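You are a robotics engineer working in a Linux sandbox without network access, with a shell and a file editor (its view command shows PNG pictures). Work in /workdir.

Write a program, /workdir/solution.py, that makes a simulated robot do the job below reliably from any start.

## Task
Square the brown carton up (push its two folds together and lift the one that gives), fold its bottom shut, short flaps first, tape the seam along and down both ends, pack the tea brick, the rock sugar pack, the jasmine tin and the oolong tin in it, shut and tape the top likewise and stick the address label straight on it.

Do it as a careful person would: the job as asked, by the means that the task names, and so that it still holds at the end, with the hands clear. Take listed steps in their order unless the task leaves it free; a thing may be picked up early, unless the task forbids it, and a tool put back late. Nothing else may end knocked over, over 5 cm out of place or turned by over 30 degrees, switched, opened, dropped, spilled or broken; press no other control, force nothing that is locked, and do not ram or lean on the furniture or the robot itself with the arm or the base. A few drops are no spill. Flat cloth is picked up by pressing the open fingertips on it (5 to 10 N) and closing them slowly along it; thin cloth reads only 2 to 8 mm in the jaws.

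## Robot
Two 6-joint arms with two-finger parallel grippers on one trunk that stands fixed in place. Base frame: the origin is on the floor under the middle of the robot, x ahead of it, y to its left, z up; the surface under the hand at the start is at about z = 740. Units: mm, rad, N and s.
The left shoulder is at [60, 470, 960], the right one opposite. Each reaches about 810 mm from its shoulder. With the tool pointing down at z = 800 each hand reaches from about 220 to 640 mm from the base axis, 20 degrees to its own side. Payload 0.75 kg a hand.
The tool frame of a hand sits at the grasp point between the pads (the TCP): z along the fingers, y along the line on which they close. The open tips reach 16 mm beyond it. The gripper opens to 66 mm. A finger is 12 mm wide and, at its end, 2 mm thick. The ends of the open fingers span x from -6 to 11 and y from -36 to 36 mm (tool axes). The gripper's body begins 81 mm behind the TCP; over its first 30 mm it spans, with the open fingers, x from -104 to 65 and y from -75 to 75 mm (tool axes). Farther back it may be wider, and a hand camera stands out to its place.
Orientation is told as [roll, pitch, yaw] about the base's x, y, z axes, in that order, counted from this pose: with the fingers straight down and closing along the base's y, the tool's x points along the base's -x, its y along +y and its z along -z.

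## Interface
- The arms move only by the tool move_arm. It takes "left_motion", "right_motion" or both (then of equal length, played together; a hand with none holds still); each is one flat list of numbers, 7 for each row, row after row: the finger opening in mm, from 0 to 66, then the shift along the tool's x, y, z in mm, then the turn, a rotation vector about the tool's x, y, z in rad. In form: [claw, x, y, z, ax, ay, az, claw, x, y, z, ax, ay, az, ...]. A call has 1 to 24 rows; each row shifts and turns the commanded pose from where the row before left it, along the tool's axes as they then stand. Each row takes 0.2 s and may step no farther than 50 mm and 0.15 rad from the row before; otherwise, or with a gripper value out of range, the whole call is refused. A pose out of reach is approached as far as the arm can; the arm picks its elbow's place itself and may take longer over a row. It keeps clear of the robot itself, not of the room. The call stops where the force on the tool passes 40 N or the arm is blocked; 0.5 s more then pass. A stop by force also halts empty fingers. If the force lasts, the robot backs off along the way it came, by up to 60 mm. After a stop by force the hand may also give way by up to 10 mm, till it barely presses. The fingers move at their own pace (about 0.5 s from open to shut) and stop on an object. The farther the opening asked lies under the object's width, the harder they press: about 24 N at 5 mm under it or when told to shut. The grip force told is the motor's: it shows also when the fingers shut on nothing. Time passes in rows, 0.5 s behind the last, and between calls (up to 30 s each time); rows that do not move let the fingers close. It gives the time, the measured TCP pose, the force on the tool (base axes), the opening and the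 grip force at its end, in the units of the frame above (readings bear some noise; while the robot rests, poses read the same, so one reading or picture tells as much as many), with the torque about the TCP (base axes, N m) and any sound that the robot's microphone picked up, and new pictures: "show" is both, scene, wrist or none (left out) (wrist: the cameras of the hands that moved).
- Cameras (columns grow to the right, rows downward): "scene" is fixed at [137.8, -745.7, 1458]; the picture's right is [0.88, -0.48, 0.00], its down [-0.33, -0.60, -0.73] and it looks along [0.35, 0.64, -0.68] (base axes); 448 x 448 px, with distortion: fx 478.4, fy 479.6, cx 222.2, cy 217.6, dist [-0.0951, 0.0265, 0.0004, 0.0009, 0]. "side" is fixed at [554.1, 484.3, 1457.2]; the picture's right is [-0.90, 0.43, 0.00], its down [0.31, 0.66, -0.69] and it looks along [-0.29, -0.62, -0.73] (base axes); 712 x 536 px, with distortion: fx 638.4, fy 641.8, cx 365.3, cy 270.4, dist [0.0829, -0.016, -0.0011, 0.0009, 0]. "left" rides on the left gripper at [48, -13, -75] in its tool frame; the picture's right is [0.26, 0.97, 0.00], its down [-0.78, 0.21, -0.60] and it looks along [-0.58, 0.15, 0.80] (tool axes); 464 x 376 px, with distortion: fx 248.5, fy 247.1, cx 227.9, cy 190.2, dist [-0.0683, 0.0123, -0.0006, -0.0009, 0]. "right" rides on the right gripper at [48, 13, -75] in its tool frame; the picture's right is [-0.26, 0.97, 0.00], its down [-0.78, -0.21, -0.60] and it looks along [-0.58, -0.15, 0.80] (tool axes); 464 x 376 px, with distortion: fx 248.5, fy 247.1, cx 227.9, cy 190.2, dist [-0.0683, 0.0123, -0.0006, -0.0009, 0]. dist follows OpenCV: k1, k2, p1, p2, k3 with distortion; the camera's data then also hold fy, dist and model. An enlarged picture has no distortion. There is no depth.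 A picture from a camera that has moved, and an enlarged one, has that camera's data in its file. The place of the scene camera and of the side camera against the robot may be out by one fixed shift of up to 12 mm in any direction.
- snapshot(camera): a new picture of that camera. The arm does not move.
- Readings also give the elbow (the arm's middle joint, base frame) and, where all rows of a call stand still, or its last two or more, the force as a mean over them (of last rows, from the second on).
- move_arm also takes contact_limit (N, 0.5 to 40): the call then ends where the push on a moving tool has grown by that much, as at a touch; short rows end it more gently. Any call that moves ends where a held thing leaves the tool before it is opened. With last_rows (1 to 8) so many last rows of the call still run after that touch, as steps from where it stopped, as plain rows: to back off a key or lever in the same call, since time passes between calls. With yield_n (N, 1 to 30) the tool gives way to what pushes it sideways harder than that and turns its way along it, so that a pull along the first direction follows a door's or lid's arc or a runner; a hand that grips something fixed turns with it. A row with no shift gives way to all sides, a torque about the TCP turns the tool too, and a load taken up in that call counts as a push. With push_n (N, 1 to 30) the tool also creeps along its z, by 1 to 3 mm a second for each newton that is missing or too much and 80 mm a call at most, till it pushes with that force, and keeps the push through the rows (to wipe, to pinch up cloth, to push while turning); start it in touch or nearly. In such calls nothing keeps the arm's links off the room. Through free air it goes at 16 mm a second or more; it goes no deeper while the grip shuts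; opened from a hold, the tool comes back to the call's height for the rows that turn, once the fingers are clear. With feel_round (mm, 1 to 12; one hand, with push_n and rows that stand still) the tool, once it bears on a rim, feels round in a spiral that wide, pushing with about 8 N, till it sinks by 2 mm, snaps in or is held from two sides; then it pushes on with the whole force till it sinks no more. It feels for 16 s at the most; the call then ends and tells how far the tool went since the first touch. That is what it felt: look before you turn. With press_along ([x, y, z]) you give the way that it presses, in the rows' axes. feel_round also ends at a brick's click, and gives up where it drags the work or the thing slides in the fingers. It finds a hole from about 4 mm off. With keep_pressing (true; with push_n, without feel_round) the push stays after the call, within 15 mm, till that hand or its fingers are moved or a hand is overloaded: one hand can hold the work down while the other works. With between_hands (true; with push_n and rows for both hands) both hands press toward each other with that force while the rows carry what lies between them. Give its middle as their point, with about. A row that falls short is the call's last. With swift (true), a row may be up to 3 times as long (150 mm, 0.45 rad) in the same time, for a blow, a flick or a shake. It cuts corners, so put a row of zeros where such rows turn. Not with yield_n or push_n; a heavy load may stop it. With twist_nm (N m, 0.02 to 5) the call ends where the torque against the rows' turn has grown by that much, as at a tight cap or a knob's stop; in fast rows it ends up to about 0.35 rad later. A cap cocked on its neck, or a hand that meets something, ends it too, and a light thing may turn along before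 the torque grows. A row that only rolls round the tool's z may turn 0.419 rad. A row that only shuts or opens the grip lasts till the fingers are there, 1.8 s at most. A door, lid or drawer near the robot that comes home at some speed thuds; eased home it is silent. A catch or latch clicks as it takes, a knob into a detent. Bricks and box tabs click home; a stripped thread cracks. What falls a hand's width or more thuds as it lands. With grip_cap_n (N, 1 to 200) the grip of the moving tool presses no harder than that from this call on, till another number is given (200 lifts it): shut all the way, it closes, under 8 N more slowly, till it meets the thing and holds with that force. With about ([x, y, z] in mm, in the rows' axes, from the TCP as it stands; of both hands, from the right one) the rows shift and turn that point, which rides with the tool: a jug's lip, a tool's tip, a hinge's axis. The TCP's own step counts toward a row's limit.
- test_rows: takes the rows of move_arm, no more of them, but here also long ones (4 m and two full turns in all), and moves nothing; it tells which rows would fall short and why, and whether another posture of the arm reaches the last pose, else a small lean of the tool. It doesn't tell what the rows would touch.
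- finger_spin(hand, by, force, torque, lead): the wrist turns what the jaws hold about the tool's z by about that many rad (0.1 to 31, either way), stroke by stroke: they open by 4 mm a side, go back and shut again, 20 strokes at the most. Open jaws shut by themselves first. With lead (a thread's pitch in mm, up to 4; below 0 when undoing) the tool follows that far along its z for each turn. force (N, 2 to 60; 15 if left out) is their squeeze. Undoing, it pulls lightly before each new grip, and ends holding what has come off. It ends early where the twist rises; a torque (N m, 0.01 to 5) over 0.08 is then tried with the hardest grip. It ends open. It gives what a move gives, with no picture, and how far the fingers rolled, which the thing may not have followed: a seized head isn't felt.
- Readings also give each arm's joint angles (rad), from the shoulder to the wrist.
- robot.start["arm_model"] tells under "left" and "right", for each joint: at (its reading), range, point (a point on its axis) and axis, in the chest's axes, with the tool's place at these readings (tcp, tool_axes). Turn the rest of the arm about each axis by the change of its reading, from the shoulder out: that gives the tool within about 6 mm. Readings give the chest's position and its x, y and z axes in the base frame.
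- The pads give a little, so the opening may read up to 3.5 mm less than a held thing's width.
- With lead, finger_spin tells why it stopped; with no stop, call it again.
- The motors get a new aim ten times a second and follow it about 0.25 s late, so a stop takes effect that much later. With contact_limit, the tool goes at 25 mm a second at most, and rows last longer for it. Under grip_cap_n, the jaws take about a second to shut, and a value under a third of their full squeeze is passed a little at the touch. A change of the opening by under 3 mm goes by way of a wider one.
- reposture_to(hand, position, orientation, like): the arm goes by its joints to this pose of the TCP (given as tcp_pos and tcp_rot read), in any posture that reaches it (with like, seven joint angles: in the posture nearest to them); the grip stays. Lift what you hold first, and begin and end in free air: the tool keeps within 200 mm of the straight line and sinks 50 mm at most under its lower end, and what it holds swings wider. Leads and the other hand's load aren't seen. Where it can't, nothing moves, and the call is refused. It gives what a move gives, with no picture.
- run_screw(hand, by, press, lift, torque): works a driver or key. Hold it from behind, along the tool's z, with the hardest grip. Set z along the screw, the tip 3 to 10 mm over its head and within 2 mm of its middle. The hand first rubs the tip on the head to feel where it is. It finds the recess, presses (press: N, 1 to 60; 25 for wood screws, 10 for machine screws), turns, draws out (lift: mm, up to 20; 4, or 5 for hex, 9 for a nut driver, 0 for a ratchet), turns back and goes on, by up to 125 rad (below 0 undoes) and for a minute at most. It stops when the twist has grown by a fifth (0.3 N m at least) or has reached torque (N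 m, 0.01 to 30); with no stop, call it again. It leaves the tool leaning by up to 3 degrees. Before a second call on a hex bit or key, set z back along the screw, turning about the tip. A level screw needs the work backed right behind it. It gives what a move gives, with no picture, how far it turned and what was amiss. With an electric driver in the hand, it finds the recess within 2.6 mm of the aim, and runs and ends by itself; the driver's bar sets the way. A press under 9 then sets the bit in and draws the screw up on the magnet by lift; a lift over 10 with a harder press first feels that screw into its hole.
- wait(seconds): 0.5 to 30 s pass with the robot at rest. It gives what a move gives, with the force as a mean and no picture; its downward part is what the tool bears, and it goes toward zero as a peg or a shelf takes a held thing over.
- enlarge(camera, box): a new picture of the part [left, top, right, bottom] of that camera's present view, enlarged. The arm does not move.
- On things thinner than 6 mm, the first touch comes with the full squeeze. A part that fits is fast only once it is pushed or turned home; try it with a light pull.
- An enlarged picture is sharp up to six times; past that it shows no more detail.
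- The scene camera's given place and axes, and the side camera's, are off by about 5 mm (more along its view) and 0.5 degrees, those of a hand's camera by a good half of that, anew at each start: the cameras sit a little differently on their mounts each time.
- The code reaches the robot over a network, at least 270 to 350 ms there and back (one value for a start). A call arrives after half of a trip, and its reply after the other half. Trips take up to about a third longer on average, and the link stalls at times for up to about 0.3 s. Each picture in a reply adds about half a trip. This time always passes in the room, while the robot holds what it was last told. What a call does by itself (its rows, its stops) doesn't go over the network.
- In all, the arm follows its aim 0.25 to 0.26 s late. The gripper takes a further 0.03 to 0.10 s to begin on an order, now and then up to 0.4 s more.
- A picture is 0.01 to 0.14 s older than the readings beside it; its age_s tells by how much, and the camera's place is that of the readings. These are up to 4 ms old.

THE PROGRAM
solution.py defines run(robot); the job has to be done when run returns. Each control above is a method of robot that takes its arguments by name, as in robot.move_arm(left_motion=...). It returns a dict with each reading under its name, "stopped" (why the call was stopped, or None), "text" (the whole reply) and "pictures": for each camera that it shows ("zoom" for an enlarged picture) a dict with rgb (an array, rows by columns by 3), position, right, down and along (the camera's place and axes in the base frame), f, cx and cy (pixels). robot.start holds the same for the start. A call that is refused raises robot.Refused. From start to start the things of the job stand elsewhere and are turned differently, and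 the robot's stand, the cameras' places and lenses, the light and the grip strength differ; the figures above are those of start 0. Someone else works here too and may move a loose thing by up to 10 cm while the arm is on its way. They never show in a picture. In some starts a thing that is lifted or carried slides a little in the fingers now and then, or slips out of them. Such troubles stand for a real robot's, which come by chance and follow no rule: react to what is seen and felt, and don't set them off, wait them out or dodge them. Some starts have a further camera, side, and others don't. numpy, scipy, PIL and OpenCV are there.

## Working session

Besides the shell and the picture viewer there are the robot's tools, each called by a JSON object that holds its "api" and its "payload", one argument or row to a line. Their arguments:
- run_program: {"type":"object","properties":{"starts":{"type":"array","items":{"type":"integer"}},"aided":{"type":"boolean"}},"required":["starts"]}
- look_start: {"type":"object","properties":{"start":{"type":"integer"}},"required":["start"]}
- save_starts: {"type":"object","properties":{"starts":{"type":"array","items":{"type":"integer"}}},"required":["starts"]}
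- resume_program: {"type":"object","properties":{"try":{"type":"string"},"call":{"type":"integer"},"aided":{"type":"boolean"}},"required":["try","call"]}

Start 0 reads:
clock: 0.0
left_tcp_pos: [271.3, 101.9, 1063.5]
left_tcp_rot: [0.019, 0.01, -0.003]
left_force: [0.4, 0.1, -0.1]
left_moment: [0.0, -0.01, 0.01]
left_finger_gap: 65.9
left_grasp_force: 0.0
left_joint angles: [1.049, 0.243, 0.0, 1.239, 0.0, 1.682, 1.045]
left_elbow: [124.9, 357.0, 1237.1]
right_tcp_pos: [364.7, -201.9, 986.0]
right_tcp_rot: [-0.014, 0.016, 0.003]
right_force: [0.1, 0.6, -0.1]
right_moment: [0.03, -0.04, 0.02]
right_finger_gap: 65.9
right_grasp_force: 0.1
right_joint angles: [0.721, 0.192, 0.0, 1.571, 0.0, 1.401, 0.717]
right_elbow: [146.8, -393.3, 1242.7]
chest position: [-0.0, 0.2, 960.0]
chest axes: [[1.0, 0.0, 0.0], [0.0, 1.0, 0.0], [0.0, 0.0, 1.0]]
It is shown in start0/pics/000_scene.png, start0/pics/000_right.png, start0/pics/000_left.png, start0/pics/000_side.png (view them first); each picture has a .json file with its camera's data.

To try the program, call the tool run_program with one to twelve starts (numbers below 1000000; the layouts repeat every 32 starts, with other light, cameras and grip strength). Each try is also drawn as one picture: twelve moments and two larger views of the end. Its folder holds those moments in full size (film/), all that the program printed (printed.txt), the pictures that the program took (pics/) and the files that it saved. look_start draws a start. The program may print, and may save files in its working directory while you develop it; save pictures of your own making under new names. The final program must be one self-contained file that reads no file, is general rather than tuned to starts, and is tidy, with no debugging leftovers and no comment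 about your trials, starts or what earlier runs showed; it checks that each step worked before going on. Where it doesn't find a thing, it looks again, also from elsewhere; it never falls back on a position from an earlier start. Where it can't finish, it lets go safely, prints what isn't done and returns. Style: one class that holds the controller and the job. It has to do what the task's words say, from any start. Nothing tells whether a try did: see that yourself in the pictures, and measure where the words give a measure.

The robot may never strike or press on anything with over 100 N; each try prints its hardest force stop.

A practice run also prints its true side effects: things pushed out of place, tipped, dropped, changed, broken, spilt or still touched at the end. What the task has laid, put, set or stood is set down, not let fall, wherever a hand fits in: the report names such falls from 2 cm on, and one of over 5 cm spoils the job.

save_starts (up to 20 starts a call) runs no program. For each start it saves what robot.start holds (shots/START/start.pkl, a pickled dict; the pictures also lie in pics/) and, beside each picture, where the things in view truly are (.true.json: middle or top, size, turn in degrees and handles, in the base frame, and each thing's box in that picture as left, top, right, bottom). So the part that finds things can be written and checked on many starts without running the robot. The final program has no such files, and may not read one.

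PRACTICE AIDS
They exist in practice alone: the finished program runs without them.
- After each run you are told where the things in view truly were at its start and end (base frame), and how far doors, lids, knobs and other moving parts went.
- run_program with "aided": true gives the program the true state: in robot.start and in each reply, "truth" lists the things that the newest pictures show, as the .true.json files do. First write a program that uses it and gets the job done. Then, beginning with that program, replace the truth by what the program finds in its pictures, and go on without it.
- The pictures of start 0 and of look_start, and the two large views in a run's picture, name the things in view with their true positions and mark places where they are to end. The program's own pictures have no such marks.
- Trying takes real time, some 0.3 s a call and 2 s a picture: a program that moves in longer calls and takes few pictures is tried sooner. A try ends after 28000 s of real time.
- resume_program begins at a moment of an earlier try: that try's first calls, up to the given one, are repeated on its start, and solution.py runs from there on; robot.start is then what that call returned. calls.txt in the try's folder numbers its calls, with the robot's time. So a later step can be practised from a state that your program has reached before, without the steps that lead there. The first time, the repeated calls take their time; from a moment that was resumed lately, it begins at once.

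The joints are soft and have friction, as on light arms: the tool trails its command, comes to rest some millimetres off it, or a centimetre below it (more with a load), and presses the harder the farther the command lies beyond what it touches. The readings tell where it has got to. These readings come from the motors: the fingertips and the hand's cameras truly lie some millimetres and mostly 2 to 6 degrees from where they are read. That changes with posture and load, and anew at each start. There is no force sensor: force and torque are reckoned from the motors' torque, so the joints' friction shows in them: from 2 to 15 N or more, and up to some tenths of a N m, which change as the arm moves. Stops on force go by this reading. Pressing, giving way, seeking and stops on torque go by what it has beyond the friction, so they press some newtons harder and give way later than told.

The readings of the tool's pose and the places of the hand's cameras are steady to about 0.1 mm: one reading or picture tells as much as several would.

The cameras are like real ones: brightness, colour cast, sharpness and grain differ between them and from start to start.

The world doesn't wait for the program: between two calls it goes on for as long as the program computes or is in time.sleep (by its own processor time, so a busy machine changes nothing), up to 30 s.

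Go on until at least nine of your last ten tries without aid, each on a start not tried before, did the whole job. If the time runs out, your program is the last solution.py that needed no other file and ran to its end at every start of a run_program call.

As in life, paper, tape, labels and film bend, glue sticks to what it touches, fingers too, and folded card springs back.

```bash
cd /workdir; ls -laR . | head -50; for f in start0/pics/*.json; do echo $f; cat $f; echo; done; nproc; free -g; python3 -V; pip list 2>/dev/null | head -50
```

```text
.:
total 16
drwxr-xr-x  4 agent agent 4096 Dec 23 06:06 .
drwxr-xr-x 22 root  root  4096 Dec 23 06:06 ..
drwxr-xr-x  2 agent agent 4096 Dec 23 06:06 pics
drwxr-xr-x  3 agent agent 4096 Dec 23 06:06 start0

./pics:
total 8
drwxr-xr-x 2 agent agent 4096 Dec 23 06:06 .
drwxr-xr-x 4 agent agent 4096 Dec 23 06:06 ..

./start0:
total 12
drwxr-xr-x 3 agent agent 4096 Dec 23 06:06 .
drwxr-xr-x 4 agent agent 4096 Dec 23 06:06 ..
drwxr-xr-x 2 agent agent 4096 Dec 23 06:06 pics

./start0/pics:
total 1244
drwxr-xr-x 2 agent agent   4096 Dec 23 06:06 .
drwxr-xr-x 3 agent agent   4096 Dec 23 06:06 ..
-rw-r--r-- 1 agent agent    275 Jan  1  1970 000_left.json
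-rw-r--r-- 1 agent agent 256958 Jan  1  1970 000_left.png
-rw-r--r-- 1 agent agent    279 Jan  1  1970 000_right.json
-rw-r--r-- 1 agent agent 238702 Jan  1  1970 000_right.png
-rw-r--r-- 1 agent agent    275 Jan  1  1970 000_scene.json
-rw-r--r-- 1 agent agent 299462 Jan  1  1970 000_scene.png
-rw-r--r-- 1 agent agent    273 Jan  1  1970 000_side.json
-rw-r--r-- 1 agent agent 443005 Jan  1  1970 000_side.png
start0/pics/000_left.json
{"position": [223.2, 87.5, 1139.2], "right": [-0.2524, 0.9674, 0.0195], "down": [0.7826, 0.1922, 0.5922], "along": [0.5691, 0.1648, -0.8056], "f": 248.5, "cx": 227.9, "cy": 190.2, "fy": 247.1, "dist": [-0.0683, 0.0123, -0.0006, -0.0009, 0], "model": "radial", "age_s": 0.029}
start0/pics/000_right.json
{"position": [317.3, -188.6, 1061.6], "right": [0.2535, 0.9671, -0.0199], "down": [0.7853, -0.1936, 0.5882], "along": [0.5649, -0.1648, -0.8085], "f": 248.5, "cx": 227.9, "cy": 190.2, "fy": 247.1, "dist": [-0.0683, 0.0123, -0.0006, -0.0009, 0], "model": "radial", "age_s": 0.043}
start0/pics/000_scene.json
{"position": [137.8, -745.7, 1458.0], "right": [0.8771, -0.4803, 0.0], "down": [-0.3263, -0.5959, -0.7338], "along": [0.3524, 0.6436, -0.6794], "f": 478.4, "cx": 222.2, "cy": 217.6, "fy": 479.6, "dist": [-0.0951, 0.0265, 0.0004, 0.0009, 0], "model": "radial", "age_s": 0.037}
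start0/pics/000_side.json
{"position": [554.1, 484.3, 1457.2], "right": [-0.9038, 0.428, 0.0], "down": [0.3104, 0.6555, -0.6885], "along": [-0.2947, -0.6222, -0.7252], "f": 638.4, "cx": 365.3, "cy": 270.4, "fy": 641.8, "dist": [0.0829, -0.016, -0.0011, 0.0009, 0], "model": "radial", "age_s": 0.035}
2
               total        used        free      shared  buff/cache   available
Mem:               3           0           3           0           0           3
Swap:              0           0           0
Python 3.13.15
```

View /workdir/start0/pics/000_scene.png

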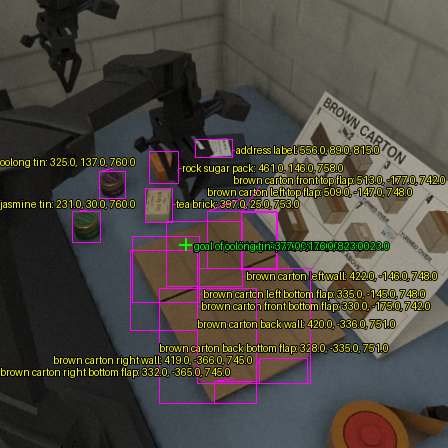

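View /workdir/start0/pics/000_side.png

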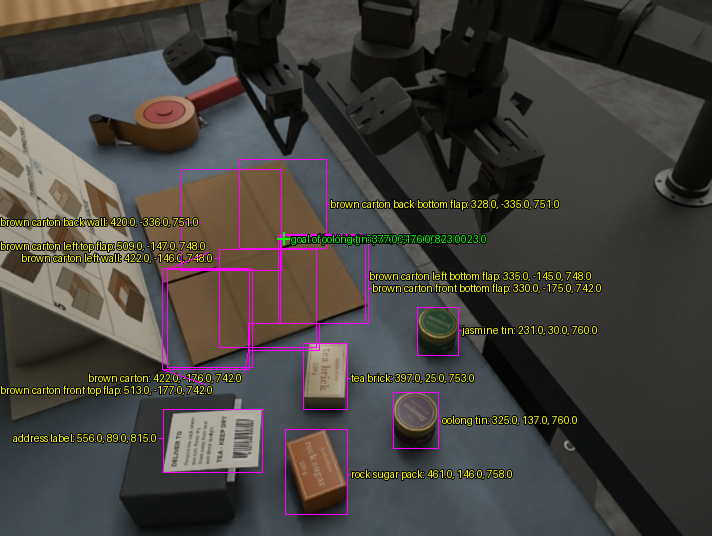

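View /workdir/start0/pics/000_left.png

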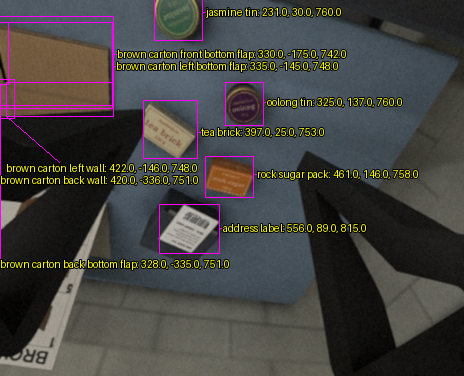

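View /workdir/start0/pics/000_right.png

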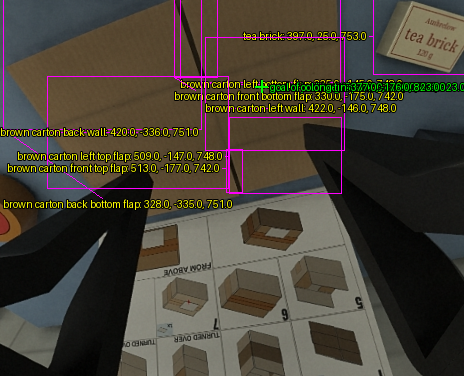

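{"api": "save_starts", "payload": {
  "starts": [0,1,2,3,4,5,6,7,8,9,10,11,12,13,14,15]
}}

```text
shots/0: start.pkl, pics/000_scene.true.json, pics/000_right.true.json, pics/000_left.true.json, pics/000_side.true.json
shots/1: start.pkl, pics/000_scene.true.json, pics/000_right.true.json, pics/000_left.true.json, pics/000_side.true.json
shots/2: start.pkl, pics/000_scene.true.json, pics/000_right.true.json, pics/000_left.true.json, pics/000_side.true.json
shots/3: start.pkl, pics/000_scene.true.json, pics/000_right.true.json, pics/000_left.true.json, pics/000_side.true.json
shots/4: start.pkl, pics/000_scene.true.json, pics/000_right.true.json, pics/000_left.true.json, pics/000_side.true.json
shots/5: start.pkl, pics/000_scene.true.json, pics/000_right.true.json, pics/000_left.true.json, pics/000_side.true.json
shots/6: start.pkl, pics/000_scene.true.json, pics/000_right.true.json, pics/000_left.true.json, pics/000_side.true.json
shots/7: start.pkl, pics/000_scene.true.json, pics/000_right.true.json, pics/000_left.true.json, pics/000_side.true.json
shots/8: start.pkl, pics/000_scene.true.json, pics/000_right.true.json, pics/000_left.true.json, pics/000_side.true.json
shots/9: start.pkl, pics/000_scene.true.json, pics/000_right.true.json, pics/000_left.true.json, pics/000_side.true.json
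shots/10: start.pkl, pics/000_scene.true.json, pics/000_right.true.json, pics/000_left.true.json, pics/000_side.true.json
shots/11: start.pkl, pics/000_scene.true.json, pics/000_right.true.json, pics/000_left.true.json, pics/000_side.true.json
shots/12: start.pkl, pics/000_scene.true.json, pics/000_right.true.json, pics/000_left.true.json, pics/000_side.true.json
shots/13: start.pkl, pics/000_scene.true.json, pics/000_right.true.json, pics/000_left.true.json, pics/000_side.true.json
shots/14: start.pkl, pics/000_scene.true.json, pics/000_right.true.json, pics/000_left.true.json, pics/000_side.true.json
shots/15: start.pkl, pics/000_scene.true.json, pics/000_right.true.json, pics/000_left.true.json, pics/000_side.true.json
```

```bash
cd /workdir; ls shots/0 shots/0/pics; cat shots/0/pics/000_scene.true.json; echo; cat shots/0/pics/000_side.true.json; echo; python3 -c "
import pickle
s=pickle.load(open('shots/0/start.pkl','rb'))
for k,v in s.items():
    if k=='pictures':
        for c,p in v.items(): print(c,{a:(b if a!='rgb' else b.shape) for a,b in p.items()})
    else: print(k,v)
"
```

```text
shots/0:
pics
start.pkl

shots/0/pics:
000_left.json
000_left.png
000_left.true.json
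000_right.json
000_right.png
000_right.true.json
000_scene.json
000_scene.png
000_scene.true.json
000_side.json
000_side.png
000_side.true.json
{"time_s": 0.0, "things": [{"name": "brown carton", "centre": [422.0, -176.0, 742.0], "size": [220.0, 101.0, 4.0], "yaw": -91.0, "tilt": 0, "foot_top_z": [740.0, 743.0]}, {"name": "tea brick", "centre": [397.0, 25.0, 753.0], "size": [85.0, 52.0, 26.0], "yaw": 63.0, "tilt": 0, "foot_top_z": [740.0, 766.0], "box": [145, 188, 172, 222]}, {"name": "brown carton inside", "top": [377.0, -176.0, 823.0], "size": [208.0, 148.0], "yaw": -91.0}, {"name": "rock sugar pack", "centre": [461.0, 146.0, 758.0], "size": [75.0, 50.0, 36.0], "yaw": 86.0, "tilt": 0, "foot_top_z": [740.0, 776.0], "box": [149, 151, 178, 183]}, {"name": "jasmine tin", "centre": [231.0, 30.0, 760.0], "size": [54.0, 54.0, 40.0], "yaw": -58.0, "tilt": 0, "foot_top_z": [740.0, 780.0], "box": [72, 211, 100, 242]}, {"name": "oolong tin", "centre": [325.0, 137.0, 760.0], "size": [54.0, 54.0, 40.0], "yaw": 112.0, "tilt": 0, "foot_top_z": [740.0, 780.0], "box": [99, 171, 125, 198]}, {"name": "address label", "centre": [556.0, 89.0, 815.0], "size": [70.0, 100.0, 0.0], "yaw": -112.0, "tilt": 0, "foot_top_z": [814.0, 816.0], "box": [195, 139, 232, 157]}, {"name": "brown carton left bottom flap", "centre": [335.0, -145.0, 748.0], "handles": [[302.0, -170.0, 749.0]], "moves": "turns", "axis": [-0.01, -1.0, 0.03], "pivot": [375.0, -146.0, 748.0], "now": 0.0, "shut_open": [90.0, 0.0], "box": [132, 236, 199, 302]}, {"name": "brown carton front bottom flap", "centre": [330.0, -175.0, 742.0], "handles": [[298.0, -139.0, 742.0]], "moves": "turns", "axis": [0.01, 1.0, 0.0], "pivot": [371.0, -176.0, 742.0], "now": 0.0, "shut_open": [90.0, 0.0], "box": [130, 250, 197, 330]}, {"name": "brown carton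 left wall", "centre": [422.0, -146.0, 748.0], "moves": "turns", "axis": [-1.0, 0.01, 0.0], "pivot": [421.0, -226.0, 749.0], "now": 2.0, "shut_open": [90.0, 0.0], "box": [166, 221, 242, 286]}, {"name": "brown carton back bottom flap", "centre": [328.0, -335.0, 751.0], "handles": [[296.0, -370.0, 751.0]], "moves": "turns", "axis": [-0.01, -1.0, 0.0], "pivot": [369.0, -336.0, 751.0], "now": 0.0, "shut_open": [90.0, 0.0], "box": [159, 288, 256, 403]}, {"name": "brown carton back wall", "centre": [420.0, -336.0, 751.0], "moves": "turns", "axis": [-1.0, 0.01, 0.0], "pivot": [418.0, -446.0, 749.0], "now": 178.0, "shut_open": [90.0, 0.0], "box": [197, 268, 310, 383]}, {"name": "brown carton left top flap", "centre": [509.0, -147.0, 748.0], "handles": [[542.0, -148.0, 748.0]], "moves": "turns", "axis": [0.01, 1.0, -0.03], "pivot": [469.0, -147.0, 748.0], "now": 0.0, "shut_open": [90.0, 0.0], "box": [207, 211, 276, 268]}, {"name": "brown carton front top flap", "centre": [513.0, -177.0, 742.0], "handles": [[545.0, -178.0, 742.0]], "moves": "turns", "axis": [-0.01, -1.0, 0.0], "pivot": [472.0, -177.0, 742.0], "now": 0.0, "shut_open": [90.0, 0.0], "box": [241, 212, 277, 269]}, {"name": "brown carton right bottom flap", "centre": [332.0, -365.0, 745.0], "handles": [[300.0, -339.0, 744.0]], "moves": "turns", "axis": [0.01, 1.0, -0.03], "pivot": [373.0, -366.0, 745.0], "now": -0.0, "shut_open": [90.0, 0.0], "box": [214, 381, 256, 403]}, {"name": "brown carton right wall", "centre": [419.0, -366.0, 745.0], "moves": "turns", "axis": [-1.0, 0.01, 0.0], "pivot": [420.0, -286.0, 743.0], "now": 2.0, "shut_open": [90.0, 0.0], "box": [259, 358, 307, 383]}]}
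{"time_s": 0.0, "things": [{"name": "brown carton", "centre": [422.0, -176.0, 742.0], "size": [220.0, 101.0, 4.0], "yaw": -91.0, "tilt": 0, "foot_top_z": [740.0, 743.0], "box": [248, 323, 319, 350]}, {"name": "tea brick", "centre": [397.0, 25.0, 753.0], "size": [85.0, 52.0, 26.0], "yaw": 63.0, "tilt": 0, "foot_top_z": [740.0, 766.0], "box": [303, 343, 347, 409]}, {"name": "brown carton inside", "top": [377.0, -176.0, 823.0], "size": [208.0, 148.0], "yaw": -91.0}, {"name": "rock sugar pack", "centre": [461.0, 146.0, 758.0], "size": [75.0, 50.0, 36.0], "yaw": 86.0, "tilt": 0, "foot_top_z": [740.0, 776.0], "box": [285, 429, 347, 514]}, {"name": "jasmine tin", "centre": [231.0, 30.0, 760.0], "size": [54.0, 54.0, 40.0], "yaw": -58.0, "tilt": 0, "foot_top_z": [740.0, 780.0], "box": [417, 307, 458, 355]}, {"name": "oolong tin", "centre": [325.0, 137.0, 760.0], "size": [54.0, 54.0, 40.0], "yaw": 112.0, "tilt": 0, "foot_top_z": [740.0, 780.0], "box": [393, 392, 438, 448]}, {"name": "address label", "centre": [556.0, 89.0, 815.0], "size": [70.0, 100.0, 0.0], "yaw": -112.0, "tilt": 0, "foot_top_z": [814.0, 816.0], "box": [163, 409, 262, 472]}, {"name": "brown carton left bottom flap", "centre": [335.0, -145.0, 748.0], "handles": [[302.0, -170.0, 749.0]], "moves": "turns", "axis": [-0.01, -1.0, 0.03], "pivot": [375.0, -146.0, 748.0], "now": 0.0, "shut_open": [90.0, 0.0], "box": [278, 235, 365, 323]}, {"name": "brown carton front bottom flap", "centre": [330.0, -175.0, 742.0], "handles": [[298.0, -139.0, 742.0]], "moves": "turns", "axis": [0.01, 1.0, 0.0], "pivot": [371.0, -176.0, 742.0], "now": 0.0, "shut_open": [90.0, 0.0], "box": [280, 234, 368, 323]}, {"name": "brown carton left wall", "centre": [422.0, -146.0, 748.0], "moves": "turns", "axis": [-1.0, 0.01, 0.0], "pivot": [421.0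, -226.0, 749.0], "now": 2.0, "shut_open": [90.0, 0.0], "box": [219, 249, 316, 347]}, {"name": "brown carton back bottom flap", "centre": [328.0, -335.0, 751.0], "handles": [[296.0, -370.0, 751.0]], "moves": "turns", "axis": [-0.01, -1.0, 0.0], "pivot": [369.0, -336.0, 751.0], "now": 0.0, "shut_open": [90.0, 0.0], "box": [239, 159, 326, 248]}, {"name": "brown carton back wall", "centre": [420.0, -336.0, 751.0], "moves": "turns", "axis": [-1.0, 0.01, 0.0], "pivot": [418.0, -446.0, 749.0], "now": 178.0, "shut_open": [90.0, 0.0], "box": [181, 169, 281, 270]}, {"name": "brown carton left top flap", "centre": [509.0, -147.0, 748.0], "handles": [[542.0, -148.0, 748.0]], "moves": "turns", "axis": [0.01, 1.0, -0.03], "pivot": [469.0, -147.0, 748.0], "now": 0.0, "shut_open": [90.0, 0.0], "box": [167, 269, 252, 367]}, {"name": "brown carton front top flap", "centre": [513.0, -177.0, 742.0], "handles": [[545.0, -178.0, 742.0]], "moves": "turns", "axis": [-0.01, -1.0, 0.0], "pivot": [472.0, -177.0, 742.0], "now": 0.0, "shut_open": [90.0, 0.0], "box": [162, 268, 249, 369]}, {"name": "brown carton right bottom flap", "centre": [332.0, -365.0, 745.0], "handles": [[300.0, -339.0, 744.0]], "moves": "turns", "axis": [0.01, 1.0, -0.03], "pivot": [373.0, -366.0, 745.0], "now": -0.0, "shut_open": [90.0, 0.0]}, {"name": "brown carton right wall", "centre": [419.0, -366.0, 745.0], "moves": "turns", "axis": [-1.0, 0.01, 0.0], "pivot": [420.0, -286.0, 743.0], "now": 2.0, "shut_open": [90.0, 0.0]}]}
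stopped None
text clock: 0.0
left_tcp_pos: [271.3, 101.9, 1063.5]
left_tcp_rot: [0.019, 0.01, -0.003]
left_force: [0.4, 0.1, -0.1]
left_moment: [0.0, -0.01, 0.01]
left_finger_gap: 65.9
left_grasp_force: 0.0
left_joint angles: [1.049, 0.243, 0.0, 1.239, 0.0, 1.682, 1.045]
left_elbow: [124.9, 357.0, 1237.1]
right_tcp_pos: [364.7, -201.9, 986.0]
right_tcp_rot: [-0.014, 0.016, 0.003]
right_force: [0.1, 0.6, -0.1]
right_moment: [0.03, -0.04, 0.02]
right_finger_gap: 65.9
right_grasp_force: 0.1
right_joint angles: [0.721, 0.192, 0.0, 1.571, 0.0, 1.401, 0.717]
right_elbow: [146.8, -393.3, 1242.7]
chest position: [-0.0, 0.2, 960.0]
chest axes: [[1.0, 0.0, 0.0], [0.0, 1.0, 0.0], [0.0, 0.0, 1.0]]
clock 0.0
left_tcp_pos [271.3, 101.9, 1063.5]
left_tcp_rot [0.019, 0.01, -0.003]
left_force [0.4, 0.1, -0.1]
left_moment [0.0, -0.01, 0.01]
left_finger_gap 65.9
left_grasp_force 0.0
left_joint angles [1.049, 0.243, 0.0, 1.239, 0.0, 1.682, 1.045]
left_elbow [124.9, 357.0, 1237.1]
right_tcp_pos [364.7, -201.9, 986.0]
right_tcp_rot [-0.014, 0.016, 0.003]
right_force [0.1, 0.6, -0.1]
right_moment [0.03, -0.04, 0.02]
right_finger_gap 65.9
right_grasp_force 0.1
right_joint angles [0.721, 0.192, 0.0, 1.571, 0.0, 1.401, 0.717]
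right_elbow [146.8, -393.3, 1242.7]
chest position [-0.0, 0.2, 960.0]
chest axes [[1.0, 0.0, 0.0], [0.0, 1.0, 0.0], [0.0, 0.0, 1.0]]
scene {'position': array([ 137.8, -745.7, 1458. ]), 'right': array([ 0.8771, -0.4803,  0.    ]), 'down': array([-0.3263, -0.5959, -0.7338]), 'along': array([ 0.3524,  0.6436, -0.6794]), 'f': 478.4, 'cx': 222.2, 'cy': 217.6, 'fy': 479.6, 'dist': array([-0.0951,  0.0265,  0.0004,  0.0009,  0.    ]), 'model': 'radial', 'age_s': 0.037, 'rgb': (448, 448, 3)}
right {'position': array([ 317.3, -188.6, 1061.6]), 'right': array([ 0.2535,  0.9671, -0.0199]), 'down': array([ 0.7853, -0.1936,  0.5882]), 'along': array([ 0.5649, -0.1648, -0.8085]), 'f': 248.5, 'cx': 227.9, 'cy': 190.2, 'fy': 247.1, 'dist': array([-0.0683,  0.0123, -0.0006, -0.0009,  0.    ]), 'model': 'radial', 'age_s': 0.043, 'rgb': (376, 464, 3)}
left {'position': array([ 223.2,   87.5, 1139.2]), 'right': array([-0.2524,  0.9674,  0.0195]), 'down': array([0.7826, 0.1922, 0.5922]), 'along': array([ 0.5691,  0.1648, -0.8056]), 'f': 248.5, 'cx': 227.9, 'cy': 190.2, 'fy': 247.1, 'dist': array([-0.0683,  0.0123, -0.0006, -0.0009,  0.    ]), 'model': 'radial', 'age_s': 0.029, 'rgb': (376, 464, 3)}
side {'position': array([ 554.1,  484.3, 1457.2]), 'right': array([-0.9038,  0.428 ,  0.    ]), 'down': array([ 0.3104,  0.6555, -0.6885]), 'along': array([-0.2947, -0.6222, -0.7252]), 'f': 638.4, 'cx': 365.3, 'cy': 270.4, 'fy': 641.8, 'dist': array([ 0.0829, -0.016 , -0.0011,  0.0009,  0.    ]), 'model': 'radial', 'age_s': 0.035, 'rgb': (536, 712, 3)}
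arm_model {'left': {'at': [1.04964, 0.2433, 0.0, 1.23866, 0.00052, 1.68215, 1.04598], 'range': [[-3.05433, 3.05433], [-1.81514, 1.22173], [0.0, 0.0], [0.03491, 3.10669], [-3.05433, 3.05433], [-1.8326, 2.19911], [-3.05433, 3.05433]], 'point': [[60.0, 470.0, -48.0], [60.0, 470.0, 0.0], [60.0, 470.0, 0.0], [124.8, 357.2, 276.8], [223.9, 184.4, 294.6], [273.5, 98.0, 303.4], [272.3, 100.1, 198.7]], 'axis': [[0.0, 0.0, -1.0], [0.8673, 0.4978, 0.0], [0.0, 0.0, 0.0], [0.8673, 0.4978, 0.0], [-0.4959, 0.8638, -0.0887], [0.8673, 0.4978, -0.0006], [0.0117, -0.0192, 0.9997]], 'slides': [False, False, False, False, False, False, False], 'tcp': [271.3, 101.9, 103.7], 'tool_axes': [[-0.9999, 0.0029, 0.0109], [0.0031, 0.9998, 0.0192], [-0.0109, 0.0192, -0.9998]]}, 'right': {'at': [0.72152, 0.19268, 0.0, 1.57062, 0.0, 1.4008, 0.71733], 'range': [[-3.05433, 3.05433], [-1.81514, 1.22173], [0.0, 0.0], [0.03491, 3.10669], [-3.05433, 3.05433], [-1.8326, 2.19911], [-3.05433, 3.05433]], 'point': [[60.0, -470.0, -48.1], [60.0, -470.0, 0.0], [60.0, -470.0, 0.0], [147.0, -393.4, 283.0], [294.4, -263.8, 244.8], [368.1, -198.9, 225.6], [366.3, -200.5, 120.9]], 'axis': [[0.0, 0.0, 1.0], [-0.6605, 0.7508, 0.0], [0.0, 0.0, 0.0], [-0.6605, 0.7508, 0.0], [0.7369, 0.6483, -0.1914], [-0.6605, 0.7508, 0.0], [-0.0169, -0.0149, -0.9997]], 'slides': [False, False, False, False, False, False, False], 'tcp': [364.8, -201.9, 25.9], 'tool_axes': [[-0.9999, -0.0033, 0.0162], [-0.0035, 0.9999, -0.0148], [-0.0161, -0.0149, -0.9998]]}}
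```

```bash
cd /workdir; mkdir -p dev tmp; cat > dev/sheet.py <<'E'
import sys
from PIL import Image, ImageDraw
def sheet(paths,out,cols=4,w=448,labels=None):
    ims=[Image.open(p).convert('RGB') for p in paths]
    h=max(int(i.height*w/i.width) for i in ims)
    rows=(len(ims)+cols-1)//cols
    S=Image.new('RGB',(cols*w,rows*h))
    for k,i in enumerate(ims):
        j=i.resize((w,int(i.height*w/i.width)),Image.LANCZOS)
        d=ImageDraw.Draw(j); d.text((3,3),labels[k] if labels else '/'.join(paths[k].split('/')[-3:]),fill=(255,255,0))
        S.paste(j,((k%cols)*w,(k//cols)*h))
    S.save(out)
if __name__=='__main__':
    sheet(sys.argv[4:],sys.argv[1],int(sys.argv[2]),int(sys.argv[3]))
E
python3 dev/sheet.py tmp/s.png 4 448 $(for i in $(seq 0 15); do echo shots/$i/pics/000_scene.png; done)
```

```text
(no output)
```

{"api": "save_starts", "payload": {
  "starts": [16,17,18,19,20,21,22,23,24,25,26,27,28,29,30,31]
}}

```text
shots/16: start.pkl, pics/000_scene.true.json, pics/000_right.true.json, pics/000_left.true.json, pics/000_side.true.json
shots/17: start.pkl, pics/000_scene.true.json, pics/000_right.true.json, pics/000_left.true.json, pics/000_side.true.json
shots/18: start.pkl, pics/000_scene.true.json, pics/000_right.true.json, pics/000_left.true.json, pics/000_side.true.json
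shots/19: start.pkl, pics/000_scene.true.json, pics/000_right.true.json, pics/000_left.true.json, pics/000_side.true.json
shots/20: start.pkl, pics/000_scene.true.json, pics/000_right.true.json, pics/000_left.true.json, pics/000_side.true.json
shots/21: start.pkl, pics/000_scene.true.json, pics/000_right.true.json, pics/000_left.true.json, pics/000_side.true.json
shots/22: start.pkl, pics/000_scene.true.json, pics/000_right.true.json, pics/000_left.true.json, pics/000_side.true.json
shots/23: start.pkl, pics/000_scene.true.json, pics/000_right.true.json, pics/000_left.true.json, pics/000_side.true.json
shots/24: start.pkl, pics/000_scene.true.json, pics/000_right.true.json, pics/000_left.true.json, pics/000_side.true.json
shots/25: start.pkl, pics/000_scene.true.json, pics/000_right.true.json, pics/000_left.true.json, pics/000_side.true.json
shots/26: start.pkl, pics/000_scene.true.json, pics/000_right.true.json, pics/000_left.true.json, pics/000_side.true.json
shots/27: start.pkl, pics/000_scene.true.json, pics/000_right.true.json, pics/000_left.true.json, pics/000_side.true.json
shots/28: start.pkl, pics/000_scene.true.json, pics/000_right.true.json, pics/000_left.true.json, pics/000_side.true.json
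shots/29: start.pkl, pics/000_scene.true.json, pics/000_right.true.json, pics/000_left.true.json, pics/000_side.true.json
shots/30: start.pkl, pics/000_scene.true.json, pics/000_right.true.json, pics/000_left.true.json, pics/000_side.true.json
shots/31: start.pkl, pics/000_scene.true.json, pics/000_right.true.json, pics/000_left.true.json, pics/000_side.true.json
```

View /workdir/tmp/s.png

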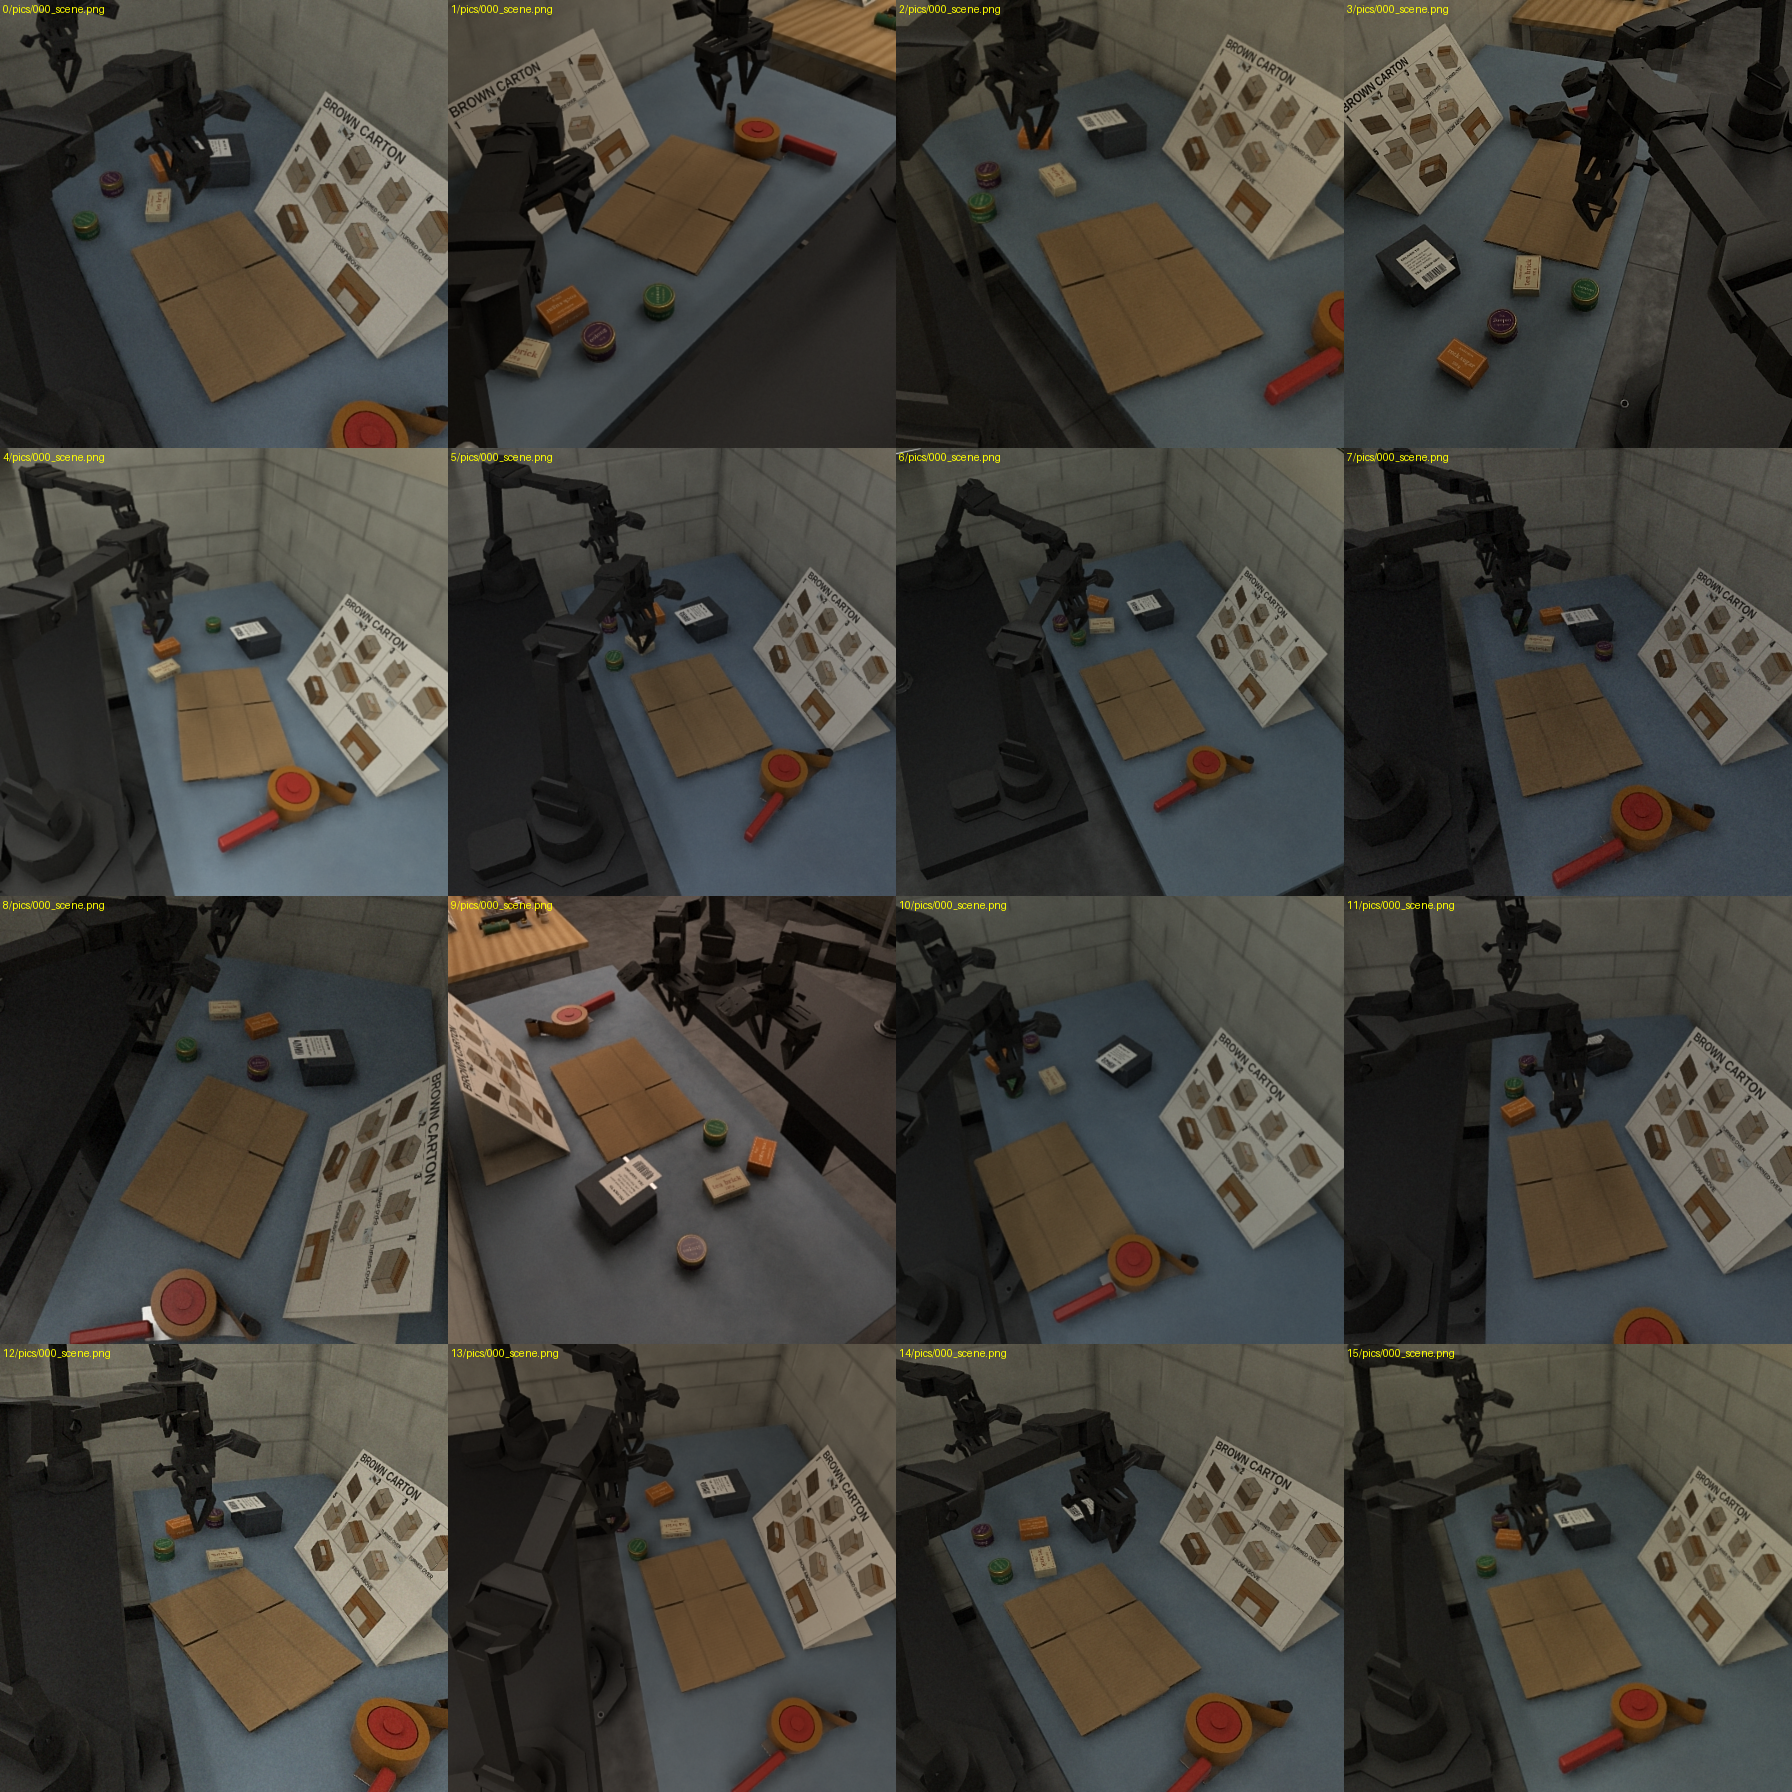

